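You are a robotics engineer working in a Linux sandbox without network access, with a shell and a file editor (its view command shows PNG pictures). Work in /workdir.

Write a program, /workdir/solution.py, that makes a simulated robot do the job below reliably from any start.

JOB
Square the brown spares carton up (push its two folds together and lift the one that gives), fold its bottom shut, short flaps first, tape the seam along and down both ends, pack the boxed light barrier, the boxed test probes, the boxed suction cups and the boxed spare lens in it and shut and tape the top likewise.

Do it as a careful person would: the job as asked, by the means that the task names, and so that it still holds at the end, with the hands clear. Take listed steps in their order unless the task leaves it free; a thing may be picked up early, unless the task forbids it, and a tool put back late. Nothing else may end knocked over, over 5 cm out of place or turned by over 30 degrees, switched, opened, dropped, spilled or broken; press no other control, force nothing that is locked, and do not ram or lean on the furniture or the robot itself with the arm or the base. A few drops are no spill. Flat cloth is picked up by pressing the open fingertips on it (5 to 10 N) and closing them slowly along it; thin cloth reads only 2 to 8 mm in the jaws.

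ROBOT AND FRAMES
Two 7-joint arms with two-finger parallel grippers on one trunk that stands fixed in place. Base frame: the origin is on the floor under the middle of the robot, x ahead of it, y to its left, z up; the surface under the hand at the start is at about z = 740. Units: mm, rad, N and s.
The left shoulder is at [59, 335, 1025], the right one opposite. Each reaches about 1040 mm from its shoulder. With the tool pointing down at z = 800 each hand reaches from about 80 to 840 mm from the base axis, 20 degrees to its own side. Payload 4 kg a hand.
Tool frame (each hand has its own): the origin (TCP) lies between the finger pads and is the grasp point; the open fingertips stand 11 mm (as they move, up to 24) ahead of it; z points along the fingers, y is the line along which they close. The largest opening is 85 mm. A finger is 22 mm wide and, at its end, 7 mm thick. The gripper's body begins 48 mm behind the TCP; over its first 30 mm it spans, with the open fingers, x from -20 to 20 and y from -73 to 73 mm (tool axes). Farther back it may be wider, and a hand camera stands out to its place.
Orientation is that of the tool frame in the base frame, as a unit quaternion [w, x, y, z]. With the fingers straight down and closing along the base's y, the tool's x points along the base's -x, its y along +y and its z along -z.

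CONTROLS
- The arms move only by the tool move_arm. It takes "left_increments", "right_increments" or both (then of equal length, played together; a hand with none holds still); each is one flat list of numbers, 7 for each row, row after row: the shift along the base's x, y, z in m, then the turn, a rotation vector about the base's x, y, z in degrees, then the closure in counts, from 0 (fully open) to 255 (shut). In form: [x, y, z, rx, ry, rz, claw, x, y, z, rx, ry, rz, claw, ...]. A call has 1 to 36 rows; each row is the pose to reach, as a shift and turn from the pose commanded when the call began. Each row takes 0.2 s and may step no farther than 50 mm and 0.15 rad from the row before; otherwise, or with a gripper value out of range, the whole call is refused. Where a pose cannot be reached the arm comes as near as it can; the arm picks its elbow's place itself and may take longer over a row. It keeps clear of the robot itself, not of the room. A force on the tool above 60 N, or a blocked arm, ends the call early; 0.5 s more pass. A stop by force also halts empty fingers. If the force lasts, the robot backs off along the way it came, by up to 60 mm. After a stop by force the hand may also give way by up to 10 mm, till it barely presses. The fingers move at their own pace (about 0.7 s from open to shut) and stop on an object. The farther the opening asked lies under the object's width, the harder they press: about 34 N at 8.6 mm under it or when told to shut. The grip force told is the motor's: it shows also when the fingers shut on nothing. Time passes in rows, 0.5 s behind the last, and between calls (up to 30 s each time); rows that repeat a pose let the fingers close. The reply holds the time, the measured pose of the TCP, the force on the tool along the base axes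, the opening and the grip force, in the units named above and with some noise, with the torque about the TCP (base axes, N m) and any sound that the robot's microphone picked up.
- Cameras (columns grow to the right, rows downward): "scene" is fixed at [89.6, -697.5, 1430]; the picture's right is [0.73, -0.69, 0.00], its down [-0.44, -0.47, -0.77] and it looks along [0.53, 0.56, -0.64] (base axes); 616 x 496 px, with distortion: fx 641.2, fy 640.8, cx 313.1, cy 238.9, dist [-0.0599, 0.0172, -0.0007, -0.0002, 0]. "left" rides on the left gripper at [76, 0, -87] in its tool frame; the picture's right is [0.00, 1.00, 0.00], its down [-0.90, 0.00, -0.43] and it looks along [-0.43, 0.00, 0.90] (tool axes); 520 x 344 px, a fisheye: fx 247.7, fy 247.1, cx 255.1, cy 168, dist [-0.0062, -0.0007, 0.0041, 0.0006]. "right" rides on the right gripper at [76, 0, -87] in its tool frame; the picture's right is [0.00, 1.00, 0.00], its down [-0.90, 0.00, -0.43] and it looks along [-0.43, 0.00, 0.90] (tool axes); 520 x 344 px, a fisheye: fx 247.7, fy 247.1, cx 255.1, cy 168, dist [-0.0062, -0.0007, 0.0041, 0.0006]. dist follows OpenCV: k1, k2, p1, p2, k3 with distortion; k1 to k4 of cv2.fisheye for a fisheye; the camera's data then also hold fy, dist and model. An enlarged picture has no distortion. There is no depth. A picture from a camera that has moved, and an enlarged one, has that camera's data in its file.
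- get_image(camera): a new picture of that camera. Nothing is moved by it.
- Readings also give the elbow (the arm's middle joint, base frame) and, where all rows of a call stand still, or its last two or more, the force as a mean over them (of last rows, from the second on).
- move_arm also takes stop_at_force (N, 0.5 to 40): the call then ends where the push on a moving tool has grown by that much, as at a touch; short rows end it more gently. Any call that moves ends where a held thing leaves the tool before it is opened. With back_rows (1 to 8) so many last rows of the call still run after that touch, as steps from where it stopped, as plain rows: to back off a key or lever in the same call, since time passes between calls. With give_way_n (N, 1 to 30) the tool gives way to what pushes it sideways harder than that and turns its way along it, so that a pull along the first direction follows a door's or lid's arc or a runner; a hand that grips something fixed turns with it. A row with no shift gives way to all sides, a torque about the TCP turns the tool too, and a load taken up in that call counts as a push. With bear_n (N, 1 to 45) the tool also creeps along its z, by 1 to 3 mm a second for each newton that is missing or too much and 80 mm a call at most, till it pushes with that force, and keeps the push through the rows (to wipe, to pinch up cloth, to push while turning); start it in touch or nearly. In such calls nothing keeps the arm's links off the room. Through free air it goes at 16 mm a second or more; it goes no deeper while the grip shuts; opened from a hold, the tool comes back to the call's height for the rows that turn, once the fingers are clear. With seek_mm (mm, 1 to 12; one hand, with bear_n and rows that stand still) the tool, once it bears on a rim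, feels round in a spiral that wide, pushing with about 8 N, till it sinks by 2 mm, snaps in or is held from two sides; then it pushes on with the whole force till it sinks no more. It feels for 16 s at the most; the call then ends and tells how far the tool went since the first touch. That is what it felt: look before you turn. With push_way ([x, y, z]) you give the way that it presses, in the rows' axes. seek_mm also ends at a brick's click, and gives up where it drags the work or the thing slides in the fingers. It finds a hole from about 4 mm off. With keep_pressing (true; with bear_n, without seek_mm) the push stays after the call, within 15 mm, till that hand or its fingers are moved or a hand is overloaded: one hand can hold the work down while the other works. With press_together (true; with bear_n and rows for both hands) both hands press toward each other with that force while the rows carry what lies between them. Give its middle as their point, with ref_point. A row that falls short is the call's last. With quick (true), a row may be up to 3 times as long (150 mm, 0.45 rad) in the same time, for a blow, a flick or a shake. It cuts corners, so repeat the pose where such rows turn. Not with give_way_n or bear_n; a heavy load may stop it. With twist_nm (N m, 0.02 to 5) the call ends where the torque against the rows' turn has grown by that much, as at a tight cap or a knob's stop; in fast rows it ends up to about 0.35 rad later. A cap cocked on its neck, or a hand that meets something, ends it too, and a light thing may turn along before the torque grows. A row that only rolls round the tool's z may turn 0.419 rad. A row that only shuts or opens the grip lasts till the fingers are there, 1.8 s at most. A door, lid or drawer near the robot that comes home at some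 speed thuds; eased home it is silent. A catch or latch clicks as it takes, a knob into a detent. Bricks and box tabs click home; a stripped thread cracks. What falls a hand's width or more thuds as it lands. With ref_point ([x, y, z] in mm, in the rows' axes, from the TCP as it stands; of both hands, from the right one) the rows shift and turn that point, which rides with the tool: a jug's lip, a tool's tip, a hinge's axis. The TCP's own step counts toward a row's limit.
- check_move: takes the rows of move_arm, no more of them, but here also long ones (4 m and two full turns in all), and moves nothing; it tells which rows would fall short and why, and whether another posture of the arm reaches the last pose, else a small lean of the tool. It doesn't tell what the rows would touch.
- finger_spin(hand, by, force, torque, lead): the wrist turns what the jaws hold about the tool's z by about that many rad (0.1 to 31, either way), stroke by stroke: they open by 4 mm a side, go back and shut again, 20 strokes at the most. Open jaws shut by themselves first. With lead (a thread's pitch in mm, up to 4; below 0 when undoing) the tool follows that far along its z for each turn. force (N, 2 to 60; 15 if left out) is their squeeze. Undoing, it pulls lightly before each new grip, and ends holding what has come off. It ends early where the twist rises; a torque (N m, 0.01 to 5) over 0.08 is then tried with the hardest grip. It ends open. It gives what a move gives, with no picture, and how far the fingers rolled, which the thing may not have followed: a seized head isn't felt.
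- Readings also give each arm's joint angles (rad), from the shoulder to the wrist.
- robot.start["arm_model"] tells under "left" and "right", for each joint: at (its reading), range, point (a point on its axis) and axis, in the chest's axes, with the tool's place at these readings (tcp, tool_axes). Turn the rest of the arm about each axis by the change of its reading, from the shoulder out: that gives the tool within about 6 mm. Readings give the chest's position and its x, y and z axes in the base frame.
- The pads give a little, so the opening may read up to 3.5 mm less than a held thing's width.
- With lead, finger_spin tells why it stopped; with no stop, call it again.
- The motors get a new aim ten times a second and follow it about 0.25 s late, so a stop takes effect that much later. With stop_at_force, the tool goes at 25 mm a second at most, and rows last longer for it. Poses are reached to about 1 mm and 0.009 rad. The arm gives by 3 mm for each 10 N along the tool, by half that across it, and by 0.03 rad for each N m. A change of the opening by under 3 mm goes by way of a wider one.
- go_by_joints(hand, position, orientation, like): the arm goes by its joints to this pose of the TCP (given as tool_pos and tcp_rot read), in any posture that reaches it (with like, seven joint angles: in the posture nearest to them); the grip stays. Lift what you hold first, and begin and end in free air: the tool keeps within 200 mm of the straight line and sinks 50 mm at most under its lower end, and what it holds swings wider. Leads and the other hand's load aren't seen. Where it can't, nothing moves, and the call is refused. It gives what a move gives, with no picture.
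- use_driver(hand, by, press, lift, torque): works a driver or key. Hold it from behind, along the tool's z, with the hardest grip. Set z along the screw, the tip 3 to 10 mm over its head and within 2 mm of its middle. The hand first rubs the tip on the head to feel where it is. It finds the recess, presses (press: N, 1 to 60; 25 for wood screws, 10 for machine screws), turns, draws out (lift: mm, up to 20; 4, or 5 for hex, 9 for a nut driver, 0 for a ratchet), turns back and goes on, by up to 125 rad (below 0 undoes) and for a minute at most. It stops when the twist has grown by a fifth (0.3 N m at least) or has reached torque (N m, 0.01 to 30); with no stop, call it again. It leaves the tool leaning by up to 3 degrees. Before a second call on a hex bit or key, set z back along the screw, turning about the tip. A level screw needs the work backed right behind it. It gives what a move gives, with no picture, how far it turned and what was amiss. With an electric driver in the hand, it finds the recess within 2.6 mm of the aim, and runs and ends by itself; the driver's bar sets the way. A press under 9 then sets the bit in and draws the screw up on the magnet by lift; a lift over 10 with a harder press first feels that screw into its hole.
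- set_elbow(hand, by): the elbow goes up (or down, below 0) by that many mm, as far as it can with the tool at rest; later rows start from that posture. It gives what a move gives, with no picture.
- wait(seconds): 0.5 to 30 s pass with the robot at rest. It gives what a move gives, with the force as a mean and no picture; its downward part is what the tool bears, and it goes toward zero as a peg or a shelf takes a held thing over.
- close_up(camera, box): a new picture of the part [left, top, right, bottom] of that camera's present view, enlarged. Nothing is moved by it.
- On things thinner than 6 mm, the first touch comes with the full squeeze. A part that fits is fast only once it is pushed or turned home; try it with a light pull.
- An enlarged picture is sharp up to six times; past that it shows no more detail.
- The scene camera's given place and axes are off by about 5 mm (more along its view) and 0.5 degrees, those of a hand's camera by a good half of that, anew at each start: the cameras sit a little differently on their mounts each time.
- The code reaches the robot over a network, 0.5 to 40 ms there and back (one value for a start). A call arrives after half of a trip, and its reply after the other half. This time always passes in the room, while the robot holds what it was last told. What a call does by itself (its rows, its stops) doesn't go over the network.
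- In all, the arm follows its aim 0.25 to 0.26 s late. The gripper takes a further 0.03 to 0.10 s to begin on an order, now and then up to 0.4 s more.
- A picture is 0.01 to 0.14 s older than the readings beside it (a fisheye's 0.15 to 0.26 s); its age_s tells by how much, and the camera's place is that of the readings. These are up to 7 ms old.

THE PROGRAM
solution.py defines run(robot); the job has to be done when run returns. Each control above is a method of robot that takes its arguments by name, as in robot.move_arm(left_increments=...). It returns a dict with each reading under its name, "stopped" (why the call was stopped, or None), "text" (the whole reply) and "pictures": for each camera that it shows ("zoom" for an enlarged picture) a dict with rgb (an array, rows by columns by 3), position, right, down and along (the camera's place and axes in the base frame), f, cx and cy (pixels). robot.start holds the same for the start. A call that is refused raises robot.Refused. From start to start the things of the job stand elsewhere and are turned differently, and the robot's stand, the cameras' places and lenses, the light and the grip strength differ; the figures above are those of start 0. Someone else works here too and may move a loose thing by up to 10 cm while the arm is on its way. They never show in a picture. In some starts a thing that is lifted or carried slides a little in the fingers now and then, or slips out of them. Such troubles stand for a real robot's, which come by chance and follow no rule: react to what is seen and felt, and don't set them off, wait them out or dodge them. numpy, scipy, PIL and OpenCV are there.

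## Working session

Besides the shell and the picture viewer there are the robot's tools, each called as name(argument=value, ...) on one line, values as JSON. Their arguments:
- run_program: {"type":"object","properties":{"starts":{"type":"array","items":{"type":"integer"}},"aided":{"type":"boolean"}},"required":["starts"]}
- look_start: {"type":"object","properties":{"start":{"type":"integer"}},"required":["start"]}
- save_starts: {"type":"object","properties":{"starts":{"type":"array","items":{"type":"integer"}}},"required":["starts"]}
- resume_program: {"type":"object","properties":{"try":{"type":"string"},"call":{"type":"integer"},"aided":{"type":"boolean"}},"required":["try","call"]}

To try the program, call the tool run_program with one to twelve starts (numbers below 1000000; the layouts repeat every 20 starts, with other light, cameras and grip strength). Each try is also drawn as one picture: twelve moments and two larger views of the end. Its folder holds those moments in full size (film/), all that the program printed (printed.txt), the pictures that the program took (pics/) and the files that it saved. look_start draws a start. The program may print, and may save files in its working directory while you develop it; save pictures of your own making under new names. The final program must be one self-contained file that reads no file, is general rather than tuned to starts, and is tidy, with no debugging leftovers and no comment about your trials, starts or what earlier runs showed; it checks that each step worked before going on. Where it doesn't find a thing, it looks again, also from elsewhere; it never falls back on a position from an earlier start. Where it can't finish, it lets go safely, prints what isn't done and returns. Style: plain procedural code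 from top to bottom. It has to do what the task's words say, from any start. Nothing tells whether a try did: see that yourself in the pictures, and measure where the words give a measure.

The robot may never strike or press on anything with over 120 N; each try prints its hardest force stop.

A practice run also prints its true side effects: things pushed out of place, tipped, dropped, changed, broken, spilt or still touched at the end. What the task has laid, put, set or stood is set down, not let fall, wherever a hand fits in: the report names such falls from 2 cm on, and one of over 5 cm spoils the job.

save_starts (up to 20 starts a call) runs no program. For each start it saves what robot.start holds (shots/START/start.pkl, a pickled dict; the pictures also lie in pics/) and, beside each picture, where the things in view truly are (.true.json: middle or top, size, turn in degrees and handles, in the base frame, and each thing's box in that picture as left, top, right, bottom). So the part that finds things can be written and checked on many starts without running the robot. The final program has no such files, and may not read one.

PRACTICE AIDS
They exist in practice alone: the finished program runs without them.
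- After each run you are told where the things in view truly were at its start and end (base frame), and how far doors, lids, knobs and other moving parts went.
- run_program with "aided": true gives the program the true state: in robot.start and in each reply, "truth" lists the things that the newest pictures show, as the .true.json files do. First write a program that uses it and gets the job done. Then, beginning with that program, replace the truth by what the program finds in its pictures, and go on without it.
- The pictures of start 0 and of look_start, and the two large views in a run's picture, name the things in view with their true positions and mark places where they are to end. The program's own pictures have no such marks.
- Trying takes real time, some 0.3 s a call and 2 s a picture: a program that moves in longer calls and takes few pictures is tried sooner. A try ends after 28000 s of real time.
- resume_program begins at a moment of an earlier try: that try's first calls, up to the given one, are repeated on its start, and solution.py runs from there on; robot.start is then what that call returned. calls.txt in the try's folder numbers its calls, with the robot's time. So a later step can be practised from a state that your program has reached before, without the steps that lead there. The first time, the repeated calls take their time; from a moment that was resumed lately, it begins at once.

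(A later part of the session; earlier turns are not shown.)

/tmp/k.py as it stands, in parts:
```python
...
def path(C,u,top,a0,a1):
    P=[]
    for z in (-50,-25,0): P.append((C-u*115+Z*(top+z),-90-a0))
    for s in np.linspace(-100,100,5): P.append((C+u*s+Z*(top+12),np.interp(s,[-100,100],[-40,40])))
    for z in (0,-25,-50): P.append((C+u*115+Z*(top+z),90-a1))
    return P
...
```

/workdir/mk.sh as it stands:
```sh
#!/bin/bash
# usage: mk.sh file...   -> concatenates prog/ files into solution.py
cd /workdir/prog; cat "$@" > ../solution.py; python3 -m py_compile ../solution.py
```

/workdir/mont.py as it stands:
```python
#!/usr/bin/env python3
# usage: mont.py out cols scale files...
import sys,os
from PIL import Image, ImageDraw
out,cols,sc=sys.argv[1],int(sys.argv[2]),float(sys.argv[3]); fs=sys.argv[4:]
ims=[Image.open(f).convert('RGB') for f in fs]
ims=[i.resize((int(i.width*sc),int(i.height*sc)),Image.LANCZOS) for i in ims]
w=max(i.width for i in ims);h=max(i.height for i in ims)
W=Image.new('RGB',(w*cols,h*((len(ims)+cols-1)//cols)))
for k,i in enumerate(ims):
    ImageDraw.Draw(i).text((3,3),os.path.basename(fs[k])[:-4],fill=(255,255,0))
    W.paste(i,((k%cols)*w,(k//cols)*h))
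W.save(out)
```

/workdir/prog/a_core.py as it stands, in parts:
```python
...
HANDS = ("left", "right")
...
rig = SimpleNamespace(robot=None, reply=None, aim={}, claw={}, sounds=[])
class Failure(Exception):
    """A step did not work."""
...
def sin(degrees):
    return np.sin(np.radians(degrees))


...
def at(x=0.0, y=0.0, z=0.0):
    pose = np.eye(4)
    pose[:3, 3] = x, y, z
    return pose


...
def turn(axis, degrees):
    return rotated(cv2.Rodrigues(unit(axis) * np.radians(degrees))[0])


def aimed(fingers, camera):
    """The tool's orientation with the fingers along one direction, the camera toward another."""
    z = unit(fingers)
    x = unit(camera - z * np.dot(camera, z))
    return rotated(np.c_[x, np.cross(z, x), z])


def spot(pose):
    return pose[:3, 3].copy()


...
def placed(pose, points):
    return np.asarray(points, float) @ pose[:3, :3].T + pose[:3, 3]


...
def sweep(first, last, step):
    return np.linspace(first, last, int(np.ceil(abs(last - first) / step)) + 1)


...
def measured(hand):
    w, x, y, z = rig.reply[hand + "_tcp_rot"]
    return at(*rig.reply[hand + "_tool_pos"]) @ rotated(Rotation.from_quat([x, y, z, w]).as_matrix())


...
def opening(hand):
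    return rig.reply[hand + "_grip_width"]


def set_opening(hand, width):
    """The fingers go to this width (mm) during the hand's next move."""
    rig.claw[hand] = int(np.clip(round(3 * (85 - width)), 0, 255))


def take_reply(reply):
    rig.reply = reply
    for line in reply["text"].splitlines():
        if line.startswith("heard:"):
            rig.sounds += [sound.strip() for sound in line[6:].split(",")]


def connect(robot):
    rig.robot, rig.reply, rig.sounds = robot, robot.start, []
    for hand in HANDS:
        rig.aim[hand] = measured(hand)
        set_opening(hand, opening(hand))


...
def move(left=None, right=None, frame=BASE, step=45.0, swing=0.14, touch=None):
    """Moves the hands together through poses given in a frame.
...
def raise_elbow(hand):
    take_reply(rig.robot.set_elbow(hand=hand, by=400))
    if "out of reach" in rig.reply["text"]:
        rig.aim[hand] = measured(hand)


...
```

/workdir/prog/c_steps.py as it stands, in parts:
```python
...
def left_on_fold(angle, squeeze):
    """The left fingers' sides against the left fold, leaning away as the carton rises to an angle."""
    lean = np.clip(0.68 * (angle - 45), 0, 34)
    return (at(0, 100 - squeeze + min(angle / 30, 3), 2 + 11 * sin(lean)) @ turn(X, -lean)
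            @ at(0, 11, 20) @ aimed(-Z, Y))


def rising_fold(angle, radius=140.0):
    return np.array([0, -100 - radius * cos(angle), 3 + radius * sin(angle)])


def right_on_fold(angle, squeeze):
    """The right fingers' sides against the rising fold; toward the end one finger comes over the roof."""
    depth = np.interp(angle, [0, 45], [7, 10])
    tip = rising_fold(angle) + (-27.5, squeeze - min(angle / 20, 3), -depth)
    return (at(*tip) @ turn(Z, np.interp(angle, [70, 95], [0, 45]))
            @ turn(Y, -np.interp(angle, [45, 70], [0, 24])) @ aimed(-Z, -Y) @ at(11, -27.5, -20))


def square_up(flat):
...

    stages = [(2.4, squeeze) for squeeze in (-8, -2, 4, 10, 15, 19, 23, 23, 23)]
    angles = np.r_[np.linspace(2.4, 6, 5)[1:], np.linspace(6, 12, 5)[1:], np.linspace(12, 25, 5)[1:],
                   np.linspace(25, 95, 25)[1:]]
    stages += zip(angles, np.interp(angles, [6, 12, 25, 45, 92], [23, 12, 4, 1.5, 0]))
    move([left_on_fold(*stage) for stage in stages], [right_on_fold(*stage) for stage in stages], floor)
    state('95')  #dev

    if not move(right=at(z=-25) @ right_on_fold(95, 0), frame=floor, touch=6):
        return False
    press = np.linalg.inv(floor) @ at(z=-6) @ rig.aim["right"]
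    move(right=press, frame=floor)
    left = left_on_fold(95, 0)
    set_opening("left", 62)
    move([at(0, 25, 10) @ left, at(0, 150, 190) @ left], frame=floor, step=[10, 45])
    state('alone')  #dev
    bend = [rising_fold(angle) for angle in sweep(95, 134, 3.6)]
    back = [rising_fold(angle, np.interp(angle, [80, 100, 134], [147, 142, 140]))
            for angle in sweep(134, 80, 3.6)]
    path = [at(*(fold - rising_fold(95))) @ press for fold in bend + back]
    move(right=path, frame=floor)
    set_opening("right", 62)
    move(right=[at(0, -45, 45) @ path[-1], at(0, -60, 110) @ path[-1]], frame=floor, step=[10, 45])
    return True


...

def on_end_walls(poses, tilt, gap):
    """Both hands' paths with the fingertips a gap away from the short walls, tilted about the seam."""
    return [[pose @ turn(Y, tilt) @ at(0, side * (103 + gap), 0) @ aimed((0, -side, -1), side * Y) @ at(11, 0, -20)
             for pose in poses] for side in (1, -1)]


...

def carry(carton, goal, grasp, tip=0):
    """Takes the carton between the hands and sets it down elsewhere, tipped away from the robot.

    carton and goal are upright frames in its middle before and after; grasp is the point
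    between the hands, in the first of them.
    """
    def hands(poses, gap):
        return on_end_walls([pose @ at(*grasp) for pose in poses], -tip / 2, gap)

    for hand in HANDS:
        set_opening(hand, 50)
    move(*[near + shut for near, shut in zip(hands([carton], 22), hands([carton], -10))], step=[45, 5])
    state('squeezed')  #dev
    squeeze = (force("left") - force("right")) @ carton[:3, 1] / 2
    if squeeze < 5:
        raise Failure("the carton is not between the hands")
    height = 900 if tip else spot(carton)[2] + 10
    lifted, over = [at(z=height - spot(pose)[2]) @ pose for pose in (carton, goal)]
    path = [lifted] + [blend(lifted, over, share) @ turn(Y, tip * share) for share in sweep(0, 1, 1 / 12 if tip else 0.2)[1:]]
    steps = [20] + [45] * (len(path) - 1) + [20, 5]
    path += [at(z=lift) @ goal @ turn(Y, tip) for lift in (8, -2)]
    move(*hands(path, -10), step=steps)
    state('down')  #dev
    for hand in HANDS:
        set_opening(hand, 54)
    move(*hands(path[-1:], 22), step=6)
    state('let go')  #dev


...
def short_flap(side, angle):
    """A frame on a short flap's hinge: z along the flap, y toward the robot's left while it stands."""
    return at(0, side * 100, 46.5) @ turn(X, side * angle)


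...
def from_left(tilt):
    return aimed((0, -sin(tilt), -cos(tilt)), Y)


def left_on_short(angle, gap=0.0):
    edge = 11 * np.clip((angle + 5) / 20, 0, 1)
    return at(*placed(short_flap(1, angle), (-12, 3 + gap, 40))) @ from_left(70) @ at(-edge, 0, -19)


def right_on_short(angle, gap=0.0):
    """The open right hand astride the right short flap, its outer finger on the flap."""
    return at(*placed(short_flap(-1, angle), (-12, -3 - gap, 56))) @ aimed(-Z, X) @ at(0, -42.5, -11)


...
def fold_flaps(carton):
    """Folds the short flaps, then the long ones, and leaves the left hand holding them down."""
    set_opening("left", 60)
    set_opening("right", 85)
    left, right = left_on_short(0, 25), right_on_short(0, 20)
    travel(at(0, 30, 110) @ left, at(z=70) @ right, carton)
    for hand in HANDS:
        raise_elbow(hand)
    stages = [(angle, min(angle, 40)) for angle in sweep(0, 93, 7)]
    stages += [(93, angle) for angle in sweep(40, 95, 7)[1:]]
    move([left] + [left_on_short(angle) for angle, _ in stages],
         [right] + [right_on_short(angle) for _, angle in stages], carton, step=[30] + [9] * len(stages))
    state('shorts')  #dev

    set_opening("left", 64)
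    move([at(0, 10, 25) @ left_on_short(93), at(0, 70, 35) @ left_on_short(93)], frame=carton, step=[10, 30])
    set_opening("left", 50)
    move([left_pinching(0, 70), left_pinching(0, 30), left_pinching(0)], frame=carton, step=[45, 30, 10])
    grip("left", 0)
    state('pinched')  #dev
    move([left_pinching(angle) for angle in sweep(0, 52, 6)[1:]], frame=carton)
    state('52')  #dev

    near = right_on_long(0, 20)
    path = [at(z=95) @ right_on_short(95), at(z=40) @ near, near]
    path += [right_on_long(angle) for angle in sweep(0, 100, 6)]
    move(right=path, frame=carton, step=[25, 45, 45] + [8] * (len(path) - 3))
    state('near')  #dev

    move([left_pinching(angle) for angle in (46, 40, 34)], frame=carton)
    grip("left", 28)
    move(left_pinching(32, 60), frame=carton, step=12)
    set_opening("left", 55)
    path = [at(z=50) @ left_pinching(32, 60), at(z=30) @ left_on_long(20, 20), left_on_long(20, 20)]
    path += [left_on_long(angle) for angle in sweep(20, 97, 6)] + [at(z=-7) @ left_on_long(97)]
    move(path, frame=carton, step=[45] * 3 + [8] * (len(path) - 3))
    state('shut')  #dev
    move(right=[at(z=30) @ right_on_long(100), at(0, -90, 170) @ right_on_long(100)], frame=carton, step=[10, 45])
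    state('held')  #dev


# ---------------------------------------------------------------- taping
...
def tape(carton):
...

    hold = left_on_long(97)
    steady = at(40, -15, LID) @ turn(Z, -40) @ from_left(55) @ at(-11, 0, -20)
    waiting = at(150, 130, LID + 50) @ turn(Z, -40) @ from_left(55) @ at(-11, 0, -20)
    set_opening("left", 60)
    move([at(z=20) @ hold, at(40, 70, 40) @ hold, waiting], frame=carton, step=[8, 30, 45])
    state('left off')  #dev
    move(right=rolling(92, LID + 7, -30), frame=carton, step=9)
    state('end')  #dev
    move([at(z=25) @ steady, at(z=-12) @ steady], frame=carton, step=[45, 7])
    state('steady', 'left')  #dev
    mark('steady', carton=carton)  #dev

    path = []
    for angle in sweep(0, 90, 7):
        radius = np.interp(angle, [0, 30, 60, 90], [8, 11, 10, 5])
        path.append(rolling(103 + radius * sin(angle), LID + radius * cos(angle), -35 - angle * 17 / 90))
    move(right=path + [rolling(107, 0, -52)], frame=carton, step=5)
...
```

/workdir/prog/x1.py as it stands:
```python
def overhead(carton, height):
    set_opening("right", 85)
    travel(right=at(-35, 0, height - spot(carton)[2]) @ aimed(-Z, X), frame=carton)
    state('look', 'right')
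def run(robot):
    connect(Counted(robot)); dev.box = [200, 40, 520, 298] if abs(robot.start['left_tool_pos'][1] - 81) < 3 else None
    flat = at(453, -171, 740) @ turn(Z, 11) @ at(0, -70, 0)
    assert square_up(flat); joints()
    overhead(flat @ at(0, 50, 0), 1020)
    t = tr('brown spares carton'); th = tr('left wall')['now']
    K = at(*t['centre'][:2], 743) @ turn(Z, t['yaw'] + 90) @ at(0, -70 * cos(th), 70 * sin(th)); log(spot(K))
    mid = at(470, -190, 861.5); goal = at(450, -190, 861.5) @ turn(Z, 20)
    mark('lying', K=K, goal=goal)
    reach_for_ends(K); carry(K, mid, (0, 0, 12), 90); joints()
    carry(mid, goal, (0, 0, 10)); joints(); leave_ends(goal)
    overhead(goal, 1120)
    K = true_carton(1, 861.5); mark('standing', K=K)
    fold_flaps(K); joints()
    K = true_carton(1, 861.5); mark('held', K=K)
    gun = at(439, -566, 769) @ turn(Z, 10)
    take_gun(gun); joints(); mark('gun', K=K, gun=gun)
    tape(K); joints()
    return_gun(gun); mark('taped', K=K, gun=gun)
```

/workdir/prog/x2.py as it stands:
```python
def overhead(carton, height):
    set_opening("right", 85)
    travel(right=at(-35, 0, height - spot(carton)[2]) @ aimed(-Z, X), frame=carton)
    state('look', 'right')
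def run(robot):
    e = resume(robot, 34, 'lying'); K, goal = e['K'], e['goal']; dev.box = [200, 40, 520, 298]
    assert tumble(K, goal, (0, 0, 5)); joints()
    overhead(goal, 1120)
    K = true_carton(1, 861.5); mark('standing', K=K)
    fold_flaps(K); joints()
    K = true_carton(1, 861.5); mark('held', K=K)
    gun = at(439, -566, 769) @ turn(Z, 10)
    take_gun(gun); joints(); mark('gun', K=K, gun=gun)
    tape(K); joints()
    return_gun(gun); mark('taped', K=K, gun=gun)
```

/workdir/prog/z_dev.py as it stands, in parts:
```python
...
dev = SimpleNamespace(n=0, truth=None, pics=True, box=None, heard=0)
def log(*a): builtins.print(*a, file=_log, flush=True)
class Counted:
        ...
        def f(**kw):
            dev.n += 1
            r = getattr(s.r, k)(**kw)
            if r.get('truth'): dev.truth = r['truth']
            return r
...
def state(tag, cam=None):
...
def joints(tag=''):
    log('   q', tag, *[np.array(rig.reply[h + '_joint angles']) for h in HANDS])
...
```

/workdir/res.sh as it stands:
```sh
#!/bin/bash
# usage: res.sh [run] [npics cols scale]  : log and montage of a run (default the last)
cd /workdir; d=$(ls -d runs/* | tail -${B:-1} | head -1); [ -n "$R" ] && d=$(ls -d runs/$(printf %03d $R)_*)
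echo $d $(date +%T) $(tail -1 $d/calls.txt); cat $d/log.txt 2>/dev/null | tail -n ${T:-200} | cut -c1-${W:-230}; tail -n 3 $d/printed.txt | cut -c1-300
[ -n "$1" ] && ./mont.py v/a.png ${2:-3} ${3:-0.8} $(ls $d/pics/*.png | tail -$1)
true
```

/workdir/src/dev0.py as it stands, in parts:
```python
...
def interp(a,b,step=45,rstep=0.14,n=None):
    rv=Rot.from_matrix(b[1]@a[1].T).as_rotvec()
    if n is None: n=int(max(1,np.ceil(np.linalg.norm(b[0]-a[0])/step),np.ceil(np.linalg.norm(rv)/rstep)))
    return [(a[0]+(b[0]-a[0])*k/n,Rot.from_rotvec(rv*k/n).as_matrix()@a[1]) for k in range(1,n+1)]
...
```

```bash
cd /workdir && ./res.sh
```

```text
runs/037_start4 05:31:34 107 208.1 s close_up
95        t24 #8 [449, -169, 748] -80.0 3 bb=0 bt=0 bw=82.8 fb=0.2 ft=0.3 lb=0 lt=0 lw=97.2 rb=-0 rw=97.2 F [-0.6  4.1  7.3] [ 0.  -1.1  1.2] w 56 56 
   stop: stopped in row 1 (right hand): the force on the tool changed by as much as was asked; the commanded pose now lies on the row's line, as far along as the tool got F [-0.7  1.9  0.7] [-0.2 -0.8  1.5]
alone     t28 #12 [451, -167, 742] -81.0 0 bb=0 bt=0 bw=85.8 fb=0.2 ft=0.9 lb=0 lt=0 lw=94.2 rb=-0 rw=94.2 F [-0.4 -0.7 -0.4] [-2.  -0.7  7.9] w 62 56 
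   q  [-0.5  0.4 -0.9  2.1 -0.5  0.5 -1.7] [-0.3  0.2  0.1  1.8 -0.5  1.   0. ]
look      t39 #17 [452, -156, 742] -81.0 0 bb=0 bt=0 bw=104.3 lb=0.4 lt=0 lw=75.7 rb=-0 rt=-0 rw=75.7 F [-0.2 -0.3 -0.1] [-0.2  0.8  0.5] w 62 85 
[ 454.7 -173.1  810.8]
MARK lying call 17
squeezed  t52 #24 [456, -171, 742] -80.0 0 bb=0 bt=0 bw=92.2 fb=0.2 lb=0.4 lt=0 lw=87.9 rb=-0 rt=-0 rw=87.8 F [-4.9 16.9  2.2] [  3.  -15.1   3.6] w 52 51 
down      t58 #26 [403, -190, 861] -91.0 90 bb=0 bt=-0.1 bw=89.9 fb=0.2 lb=0.4 lt=0 lw=90.2 rb=-0 rt=-0 rw=90.2 F [ 1.  15.5  6.4] [ -1.  -18.3   4. ] w 51 51 
let go    t60 #28 [400, -188, 861] -89.0 90 bb=0 bt=-0.3 bw=92.5 fb=0.2 lb=0.4 lt=0 lw=87.5 rb=-0 rt=-0 rw=87.5 F [-0.7  0.7 -0.7] [-0.5  0.2  0.2] w 54 55 
   q  [ 0.1  1.1 -0.4  1.2 -0.6  1.3 -1.9] [-0.3  1.1  0.2  1.1 -0.6  1.9 -1.3]
squeezed  t64 #30 [404, -191, 862] -88.0 90 bb=0 bw=92.5 fb=0.2 ft=-0 lb=0.4 lt=0 lw=87.5 rb=-0 rt=-0 rw=87.5 F [-0.6 14.1  3. ] [  0.5 -15.2  -0.2] w 51 49 
down      t66 #32 [387, -217, 861] -66.0 90 bb=0 bw=94 fb=0.2 ft=-0 lb=0.4 lt=0 lw=86.1 rb=-0 rt=-0 rw=86 F [-7.1 14.5  7.5] [  8.1 -18.2   1.6] w 52 49 
let go    t68 #34 [387, -213, 861] -66.0 90 bb=0 bw=94 fb=0.2 ft=-0 lb=0.4 lt=0 lw=86 rb=-0 rt=-0 rw=86 F [0.  0.3 0.2] [-0.5 -0.5 -0.7] w 54 54 
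   q  [-0.2  0.9 -1.2  2.2 -0.8 -0.4 -1.5] [-0.3  0.9  0.1  1.4 -0.6  1.5 -0.6]
look      t74 #39 [387, -213, 861] -66.0 90 bb=0 bt=1 bw=94 fb=0.2 ft=-0 lb=0.4 lt=0 lw=86 rb=-0 rw=86 F [-0.3 -0.5  0. ] [ 0.   0.2 -0.6] w 54 85 
   true carton [ 454.3 -188.4  861.5] 24.0 86.0
MARK standing call 39
shorts    t86 #44 [401, -237, 861] -64.0 90 bb=0 bt=0.5 bw=92.8 fb=0.2 ft=0.5 lb=90 lt=-0 lw=87.2 rb=28.6 rw=87.2 F [ 1.1 -0.6  1.7] [-0.2 -1.   3.8] w 60 86 
pinched   t92 #48 [401, -237, 861] -64.0 90 bb=-0.1 bt=0.9 bw=92.8 fb=0.2 ft=0.1 lb=90.1 lt=-0 lw=87.2 rb=28.6 rw=87.2 F [-1.  -0.8  0.4] [ 0.9 -0.9  4.6] w 4 86 
52        t94 #50 [366, -250, 857] -70.0 88 bb=4.8 bt=0.3 bw=87.4 fb=0.2 ft=18.9 lb=90 lt=-0 lw=92.6 rb=29 rw=92.6 F [ 5.1  4.5 22.3] [-2.1 -1.6  4.1] w 24 86 
near      t101 #52 [368, -252, 857] -69.0 88 bb=4.8 bt=0.3 bw=87.3 fb=1.5 ft=19.2 lb=89.6 lw=92.6 rb=29.7 rt=1 rw=92.6 F [ 6.5  2.4 19.9] [-9.9 -0.4 24. ] w 24 85 
shut      t111 #57 [373, -263, 860] -70.0 90 bb=1.1 bt=1 bw=90.2 fb=1.5 ft=10.4 lb=83.5 lt=-1.3 lw=89.8 rb=46.3 rw=89.8 F [-0.4  1.  -0.6] [-0.9  3.1  7.9] w 55 86 
held      t114 #59 [374, -262, 861] -69.0 90 bb=1.1 bt=0.8 bw=92.9 fb=0.6 ft=8.3 lb=53 lt=-1.3 lw=87.1 rb=28.9 rw=87.1 F [-0.4 -0.1  0.1] [ 0.1 -0.4 -0.6] w 55 86 
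   q  [ 0.4  0.6 -0.3  2.2 -2.6  0.5 -0. ] [-0.   0.3 -0.1  1.4  0.   1.5  0.3]
   true carton [ 442.  -239.7  861.5] 21.0 87.1
MARK held call 59
gun up    t128 #67 [374, -262, 861] -69.0 90 bb=1.1 bt=0.8 bw=92.9 fb=0.6 ft=8.3 lb=53 lt=-1.3 lw=87.1 rb=28.9 F [ 0.1 -0.1 -0.2] [-0.4  0.4 -4.2] w 55 22 
   q  [ 0.4  0.6 -0.3  2.2 -2.6  0.5 -0. ] [-0.7  0.2  0.5  2.1 -1.   1.1 -1.2]
MARK gun call 67
wall      t136 #71 [371, -254, 861] -68.0 90 bb=1.1 bt=0.8 bw=93 fb=0.6 ft=8 lb=52.9 lt=-1.3 lw=87 rb=28.9 F [-1.9  1.8  0. ] [ 1.7 -2.3 -4.7] w 55 22 
middle    t154 #76 [374, -259, 861] -67.0 90 bb=-0.6 bt=0.7 bw=93.1 fb=0.5 ft=7.9 lb=52.9 lt=-1.2 lw=86.9 rb=45.6 F [-0.7  0.3 -0.2] [-0.1 -0.4 -3.5] w 55 22 
left off  t159 #78 [375, -265, 861] -66.0 90 bb=-0.6 bt=0.7 bw=93.2 fb=0.3 lb=53.1 lt=-1.2 lw=86.8 rb=45.5 rw=86.8 F [-0.3 -1.2  0.8] [ 0.4 -0.3 -3.9] w 60 22 
end       t163 #80 [369, -219, 861] -54.0 90 bb=-0.6 bt=0.7 bw=93.2 fb=0.3 lb=52.9 lt=-1.2 lw=86.8 rb=45.4 rw=86.8 F [-0.4 -0.7 -0.3] [ 0.2 -0.3 -3.8] w 60 22 
steady    t166 #83 [290, -213, 862] -79.0 90 bb=-3.8 bt=-0.8 bw=95 fb=-1.9 lb=50.2 lw=85 rb=45.3 rt=1 rw=85 F [0.3 0.4 0.1] [ 0.3 -0.4 -3. ] w 60 22 
MARK steady call 83
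   stop: right hand out of reach, approached as far as the arm can: row 27 (row 27: the arm would meet the robot's body; short by 4.0 mm and 0.017 rad) F [-1.  -0.8  0.4] [-0.6  0.  -4.1]
last wall t180 #87 [286, -201, 861] -75.0 90 bb=-2.6 bt=-0.6 bw=94.4 fb=-3.5 lb=65.6 lt=-1.2 lw=85.6 rb=45.3 rw=85.6 F [ 0.8  0.4 -1. ] [0.1 0.8 4.8] w 60 22 
cut -40   t182 #89 [287, -209, 862] -74.0 90 bb=-3.9 bt=-0.6 bw=93.7 fb=-2.7 ft=7.9 lb=70.4 lw=86.3 rt=0.9 rw=86.3 F [ 2.1 -0.6  0.4] [-1.4  0.5 -3.6] w 60 22 
cut -30   t184 #91 [288, -214, 865] -74.0 91 bb=-3.7 bt=-0.6 bw=93.6 fb=-2.5 lb=70.7 lw=86.4 rb=45.3 rt=0.9 rw=86.4 F [ 3.1 -1.1 -0.1] [-3.2  1.7 -1.9] w 60 22 
cut -20   t186 #93 [288, -220, 866] -73.0 92 bb=-4.3 bt=-0.6 bw=93.3 fb=-2.4 lb=74.8 lw=86.7 rb=45.3 rt=0.9 rw=86.7 F [ 3.2 -0.6  0.5] [-4.9  2.5 -0.1] w 59 22 
cut -10   t188 #95 [290, -224, 868] -72.0 92 bb=-4.6 bt=-0.6 bw=93 fb=-2 lb=79.5 lw=87 rb=45.3 rt=0.9 rw=87 F [ 4.  -0.6 -0.5] [-5.6  1.8  0.1] w 59 22 
cut 0     t190 #97 [290, -228, 869] -71.0 93 bb=-4.8 bt=-0.6 bw=92.8 fb=-1.6 lb=84.3 lw=87.2 rb=45.3 rt=0.9 rw=87.2 F [ 5.5  0.4 -0.7] [-6.7  1.   2. ] w 59 22 
off       t192 #100 [271, -167, 861] -70.0 90 bb=-1.4 bt=-0.1 bw=95 fb=-1.5 lb=47.2 lw=85 rb=45.2 rt=0.9 rw=85 F [-0.3  0.4  1. ] [-0.2 -0.1 -4.5] w 60 22 
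free      t196 #102 [268, -165, 861] -70.0 90 bb=-1.2 bt=-0.1 bw=94.9 fb=-1.5 lb=47.2 lt=-1.2 lw=85.1 rb=45.2 rw=85.1 F [-0.5 -0.3  0. ] [ 0.5  0.4 -4.1] w 66 22 
   q  [-0.2  0.6 -0.6  1.2 -0.6  1.5 -1.4] [-1.2  0.1 -2.5  1.8  1.   1.2 -1.1]
   stop: stopped in row 7 (right hand): the force on the tool changed by as much as was asked; the commanded pose now lies on the row's line, as far along as the tool got F [-0.2  0.3 -0.2] [-0.3  0.3 -2.4]
gun back  t208 #107 [268, -165, 861] -70.0 90 bb=-1.2 bw=94.9 fb=-1.5 lb=47.2 lw=85.1 rb=45.2 rw=85.1 F [-0.5 -0.5 -0.3] [-0.9  0.1  0.5] w 66 53 
MARK taped call 107
```

```bash
cd /workdir && python3 - <<'E'
p='prog/c_steps.py'; s=open(p).read()
s=s.replace('''def on_end_walls(poses, tilt, gap):
    """Both hands' paths with the fingertips a gap away from the short walls, tilted about the seam."""
    return [[pose @ turn(Y, tilt) @ at(0, side * (103 + gap), 0) @ aimed((0, -side, -1), side * Y) @ at(11, 0, -20)
             for pose in poses] for side in (1, -1)]
''','''def on_end_walls(poses, tilt, gap, skew=0.0):
    """Both hands' paths with the fingertips a gap away from the short walls.

    tilt turns the hands about the seam's direction; skew turns each with its wall about the vertical.
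    """
    return [[pose @ turn(Y, tilt) @ at(0, side * (103 + gap), 0) @ turn(Z, skew)
             @ aimed((0, -side, -1), side * Y) @ at(11, 0, -20) for pose in poses] for side in (1, -1)]
''')
s=s.replace("def carry(carton, goal, grasp, tip=0):","def carry(carton, goal, grasp, tip=0, skew=0.0):")
s=s.replace('''    def hands(poses, gap):
        return on_end_walls([pose @ at(*grasp) for pose in poses], -tip / 2, gap)
''','''    def hands(poses, gap, skew=0.0):
        return on_end_walls([pose @ at(*grasp) for pose in poses], -tip / 2, gap, skew)
''')
s=s.replace("move(*hands(path, -10), step=steps)","move(*hands(path, -10, skew), step=steps)").replace("move(*hands(path[-1:], 22), step=6)","move(*hands(path[-1:], 22, skew), step=6)")
s=s.replace('''    return at(*placed(short_flap(1, angle), (-12, 3 + gap, 40))) @ from_left(70) @ at(-edge, 0, -19)''',
'''    radius = min(53, 40 / max(sin(angle), 0.1))
    return at(*placed(short_flap(1, angle), (-12, 3 + gap, radius))) @ from_left(70) @ at(-edge, 0, -19)''')
s=s.replace("(-12, -3 - gap, 56)","(-12, -3 - gap, 53)")
s=s.replace("stages = [(angle, min(angle, 40)) for angle in sweep(0, 93, 7)]","stages = [(angle, min(angle, 49)) for angle in sweep(0, 95, 7)]")
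s=s.replace("stages += [(93, angle) for angle in sweep(40, 95, 7)[1:]]","stages += [(95, angle) for angle in sweep(49, 97, 7)[1:]]")
s=s.replace("left_on_short(93)","left_on_short(95)").replace("right_on_short(95)","right_on_short(97)")
s=s.replace("    state('shorts')  #dev\n","    state('shorts')  #dev\n    expect(lb=85, rb=85)  #dev\n")
s=s.replace("    state('52')  #dev\n","    state('52')  #dev\n    expect(bb=45)  #dev\n")
s=s.replace("    state('held')  #dev\n","    state('held')  #dev\n    expect(bb=80, fb=80)  #dev\n")
s=s.replace("    state('end')  #dev\n","    state('end'); joints()  #dev\n    raise_elbow('right')\n    state('elbow'); joints()  #dev\n")
open(p,'w').write(s)
p='prog/z_dev.py'; s=open(p).read()
s+='''def expect(**least):
    ab = lambda n: ''.join(w[0] for w in n[20:].replace(' flap', '').split())
    for t in dev.truth or []:
        k = ab(t['name']); k2 = k[:1] + 'b' if getattr(dev, 'end', 'b') == k[1:] else None
        if 'now' in t and k2 in least and t['now'] < least[k2]: raise Failure('dev: %s=%s' % (k, t['now']))
def fresh(robot, n):
    rig.robot = Counted(robot); dev.n = n; take_reply(rig.robot.wait(seconds=0.5))
    for h in HANDS: rig.aim[h] = measured(h); set_opening(h, opening(h))
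'''
open(p,'w').write(s)
p='prog/x1.py'; s=open(p).read()
s=s.replace("carry(mid, goal, (0, 0, 10))","carry(mid, goal, (0, 0, 10), skew=6)")
open(p,'w').write(s)
a=s.index("    connect("); b=s.index("    carry(mid, goal")
s=s[:a]+"    fresh(robot, 28); dev.box = [200, 40, 520, 298]; mid = at(470, -190, 861.5); goal = at(450, -190, 861.5) @ turn(Z, 20)\n"+s[b:]
open('prog/x2.py','w').write(s)
E
./mk.sh a_core.py c_steps.py z_dev.py x2.py
```

```text
(no output)
```

resume_program(try="037_start4", call=28, aided=true)

```text
start 4: the program crashed; ended at 64 s after 3 calls; force stops 0; side effects: none; picture: runs/038_start4/film.png
truly, at the start (base frame, mm): brown spares carton middle [453.0, -171.0, 742.0], turned -79.0 degrees; boxed light barrier middle [315.0, 10.0, 756.0], turned -53.0 degrees; brown spares carton inside top [409.0, -180.0, 813.0], turned -79.0 degrees; boxed test probes middle [457.0, 158.0, 753.0], turned 103.0 degrees; boxed suction cups middle [507.0, 37.0, 757.0], turned -11.0 degrees; boxed spare lens middle [637.0, 83.0, 760.0], turned -53.0 degrees; brown spares carton back wall middle [479.0, -309.0, 751.0], turned to 178.0 degrees (shut 90.0, open 0.0); brown spares carton back top flap middle [564.0, -292.0, 751.0], turned to 0.0 degrees (shut 90.0, open 0.0); brown spares carton back bottom flap middle [394.0, -325.0, 751.0], turned to 0.0 degrees (shut 90.0, open 0.0); brown spares carton left wall middle [447.0, -142.0, 748.0], turned to 2.0 degrees (shut 90.0, open 0.0); brown spares carton front top flap middle [537.0, -155.0, 742.0], turned to 0.0 degrees (shut 90.0, open 0.0); brown spares carton left top flap middle [528.0, -126.0, 748.0], turned to 0.0 degrees (shut 90.0, open 0.0); brown spares carton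 front bottom flap middle [368.0, -188.0, 742.0], turned to 0.0 degrees (shut 90.0, open 0.0); brown spares carton left bottom flap middle [366.0, -157.0, 748.0], turned to 0.0 degrees (shut 90.0, open 0.0); leaflet middle [764.0, -337.0, 873.0], turned -87.0 degrees; cream tape roll middle [330.0, 260.0, 764.0], turned -90.0 degrees
truly, at the end (base frame, mm): brown spares carton middle [436.0, 23.0, 742.0], turned -84.0 degrees; boxed light barrier middle [291.0, 145.0, 756.0], turned -15.0 degrees; brown spares carton inside top [392.0, 18.0, 813.0], turned -84.0 degrees; boxed test probes middle [455.0, 202.0, 753.0], turned 102.0 degrees; boxed suction cups middle [498.0, 149.0, 757.0], turned 4.0 degrees; boxed spare lens middle [637.0, 83.0, 760.0], turned -53.0 degrees; brown spares carton back wall middle [448.0, -104.0, 803.0], turned to 155.8 degrees (shut 90.0, open 0.0); brown spares carton back top flap middle [534.0, -96.0, 803.0], turned to 0.0 degrees (shut 90.0, open 0.0); brown spares carton right wall middle [452.0, -141.0, 771.0], turned to 24.2 degrees (shut 90.0, open 0.0); brown spares carton back bottom flap middle [363.0, -113.0, 803.0], turned to 0.0 degrees (shut 90.0, open 0.0); brown spares carton right top flap middle [534.0, -133.0, 771.0], turned to -0.0 degrees (shut 90.0, open 0.0); brown spares carton right bottom flap middle [370.0, -149.0, 771.0], turned to -0.0 degrees (shut 90.0, open 0.0); brown spares carton left wall middle [433.0, 59.0, 774.0], turned to 24.2 degrees (shut 90.0, open 0.0); brown spares carton front top flap middle [522.0, 31.0, 742.0], turned to 0.9 degrees (shut 90.0, open 0.0); brown spares carton left top flap middle [515.0, 67.0, 774.0], turned to 0.0 degrees (shut 90.0, open 0.0); brown spares carton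 front bottom flap middle [350.0, 14.0, 742.0], turned to 0.1 degrees (shut 90.0, open 0.0)
truly, parts that move: brown spares carton back wall turns from 90 (shut) to 0 (open) degrees: 178 at the start, 82 to 178 on the way, 155.8 at the end; brown spares carton back top flap turns from 90 (shut) to 0 (open) degrees: 0 at the start, 0 to 0 on the way, 0 at the end; brown spares carton back bottom flap turns from 90 (shut) to 0 (open) degrees: 0 at the start, 0 to 0 on the way, 0 at the end; brown spares carton left wall turns from 90 (shut) to 0 (open) degrees: 2 at the start, 2 to 98 on the way, 24.2 at the end; brown spares carton front top flap turns from 90 (shut) to 0 (open) degrees: 0 at the start, 0 to 0.9 on the way, 0.9 at the end; brown spares carton left top flap turns from 90 (shut) to 0 (open) degrees: 0 at the start, 0 to 0 on the way, 0 at the end; brown spares carton front bottom flap turns from 90 (shut) to 0 (open) degrees: 0 at the start, 0 to 0.1 on the way, 0.1 at the end; brown spares carton left bottom flap turns from 90 (shut) to 0 (open) degrees: 0 at the start, 0 to 1.2 on the way, 1 at the end
Traceback (most recent call last):
  File "solution.py", line 591, in run
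    carry(mid, goal, (0, 0, 10), skew=6); joints(); leave_ends(goal)
    ~~~~~^^^^^^^^^^^^^^^^^^^^^^^^^^^^^^^
  File "solution.py", line 348, in carry
    raise Failure("the carton is not between the hands")
<run_path>.Failure: the carton is not between the hands
```

```bash
cd /workdir && ./res.sh
```

```text
runs/038_start4 05:34:08 31 63.6 s close_up
squeezed  t64 #31 [436, 23, 742] -84.0 0 bb=0 bt=0 bw=155.8 fb=0.1 ft=0.9 lb=1 lt=0 lw=24.2 rb=-0 F [-0.9 -0.3 -0.1] [0.1 0.6 0.4] w 50 50 
  File "solution.py", line 348, in carry
    raise Failure("the carton is not between the hands")
<run_path>.Failure: the carton is not between the hands
```

```bash
cd /workdir && paste <(head -20 runs/037_start4/calls.txt) <(head -20 runs/038_start4/calls.txt); ls runs/038_start4/film
```

```text
1 5.0 s move_arm	1 5.0 s move_arm
2 7.3 s move_arm	2 7.3 s move_arm
3 9.6 s set_elbow	3 9.6 s set_elbow
4 11.9 s set_elbow	4 11.9 s set_elbow
5 14.2 s move_arm	5 14.2 s move_arm
6 21.9 s move_arm	6 22.0 s move_arm
7 24.2 s move_arm	7 24.3 s move_arm
8 24.3 s close_up	8 24.3 s close_up
9 25.5 s move_arm	9 25.6 s move_arm
10 26.3 s move_arm	10 26.3 s move_arm
11 28.4 s move_arm	11 29.2 s move_arm
12 28.5 s close_up	12 29.2 s close_up
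13 34.6 s move_arm	13 35.3 s move_arm
14 37.1 s move_arm	14 38.4 s move_arm
15 39.0 s move_arm	15 40.3 s move_arm
16 39.0 s get_image	16 40.3 s get_image
17 39.0 s close_up	17 40.4 s close_up
18 41.1 s move_arm	18 42.2 s move_arm
19 43.6 s move_arm	19 44.0 s move_arm
20 45.1 s set_elbow	20 45.5 s set_elbow
00_0s.png
01_7s.png
02_14s.png
03_22s.png
04_29s.png
05_35s.png
06_40s.png
07_46s.png
08_53s.png
09_58s.png
10_64s.png
11_64s.png
```

```bash
cd /workdir && ./mont.py v/a.png 3 0.7 runs/038_start4/film/0[3-8]*
```

```text
(no output)
```

View /workdir/v/a.png

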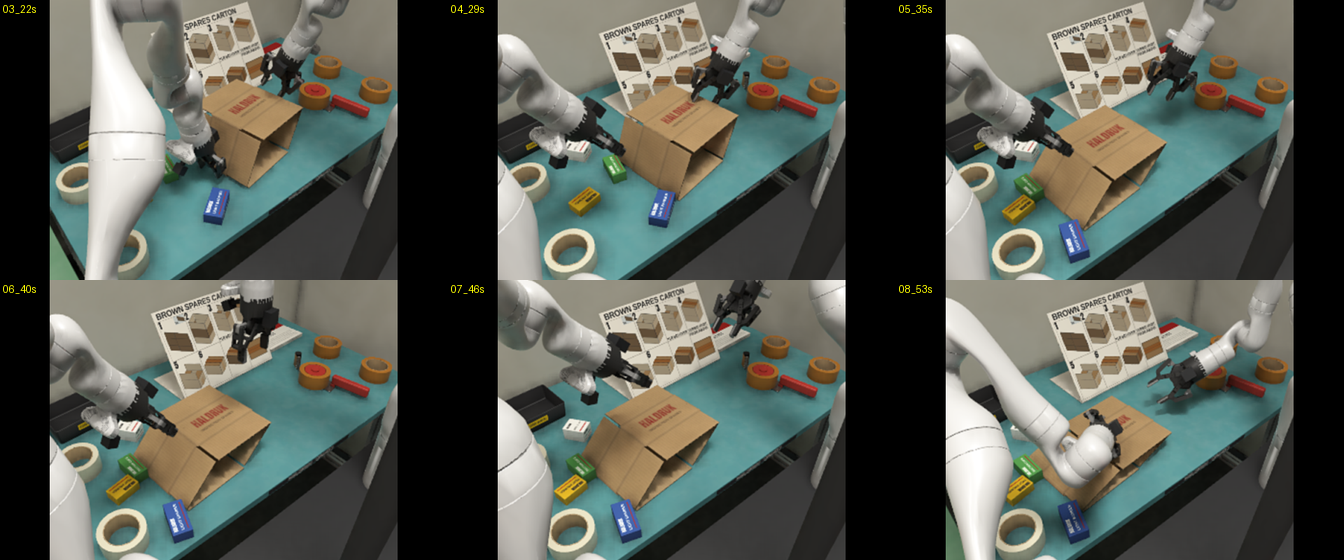

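```bash
cd /workdir && python3 - <<'E'
p='prog/c_steps.py'; s=open(p).read()
a=s.index("    if not move(right=at(z=-25)"); b=s.index("    move(right=path, frame=floor)")
s=s[:a]+'''    if not move(right=at(z=-25) @ right_on_fold(95, 0), frame=floor, touch=6):
        return False
    touch = np.linalg.inv(floor) @ rig.aim["right"]
    log('   touch', spot(touch) - spot(right_on_fold(95, 0)))  #dev
    move(right=at(z=-14) @ touch, frame=floor, step=7)
    left = left_on_fold(95, 0)
    set_opening("left", 62)
    move([at(0, 25, 10) @ left, at(0, 150, 190) @ left], frame=floor, step=[10, 45])
    state('alone')  #dev
    stages = [(angle, np.interp(angle, [110, 134], [14, 8])) for angle in sweep(95, 134, 3.6)]
    stages += [(angle, np.interp(angle, [80, 100, 134], [-1, 4, 8])) for angle in sweep(134, 80, 3.6)]
    path = [at(*(rising_fold(angle) - rising_fold(95) - depth * Z)) @ touch for angle, depth in stages]
'''+s[b:]
open(p,'w').write(s)
p='prog/z_dev.py'; s=open(p).read()
s+='''def variant(n):
    import fcntl
    with open('/workdir/variant.cnt', 'r+') as f:
        fcntl.flock(f, fcntl.LOCK_EX); k = int(f.read() or 0); f.seek(0); f.write(str(k + 1)); f.truncate()
    log('VARIANT', k % n); return k % n
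'''
open(p,'w').write(s)
p='prog/x1.py'; s=open(p).read()
s=s.replace("    mid = at(470, -190, 861.5); goal = at(450, -190, 861.5) @ turn(Z, 20)","    y, yaw = [(-190, 20), (-150, 20), (-220, 15), (-190, 12)][variant(4)]\n    mid = at(470, y, 861.5); goal = at(450, y, 861.5) @ turn(Z, yaw)")
open(p,'w').write(s)
E
echo -n 0 > variant.cnt; chmod 666 variant.cnt; ./mk.sh a_core.py c_steps.py z_dev.py x1.py
```

```text
(no output)
```

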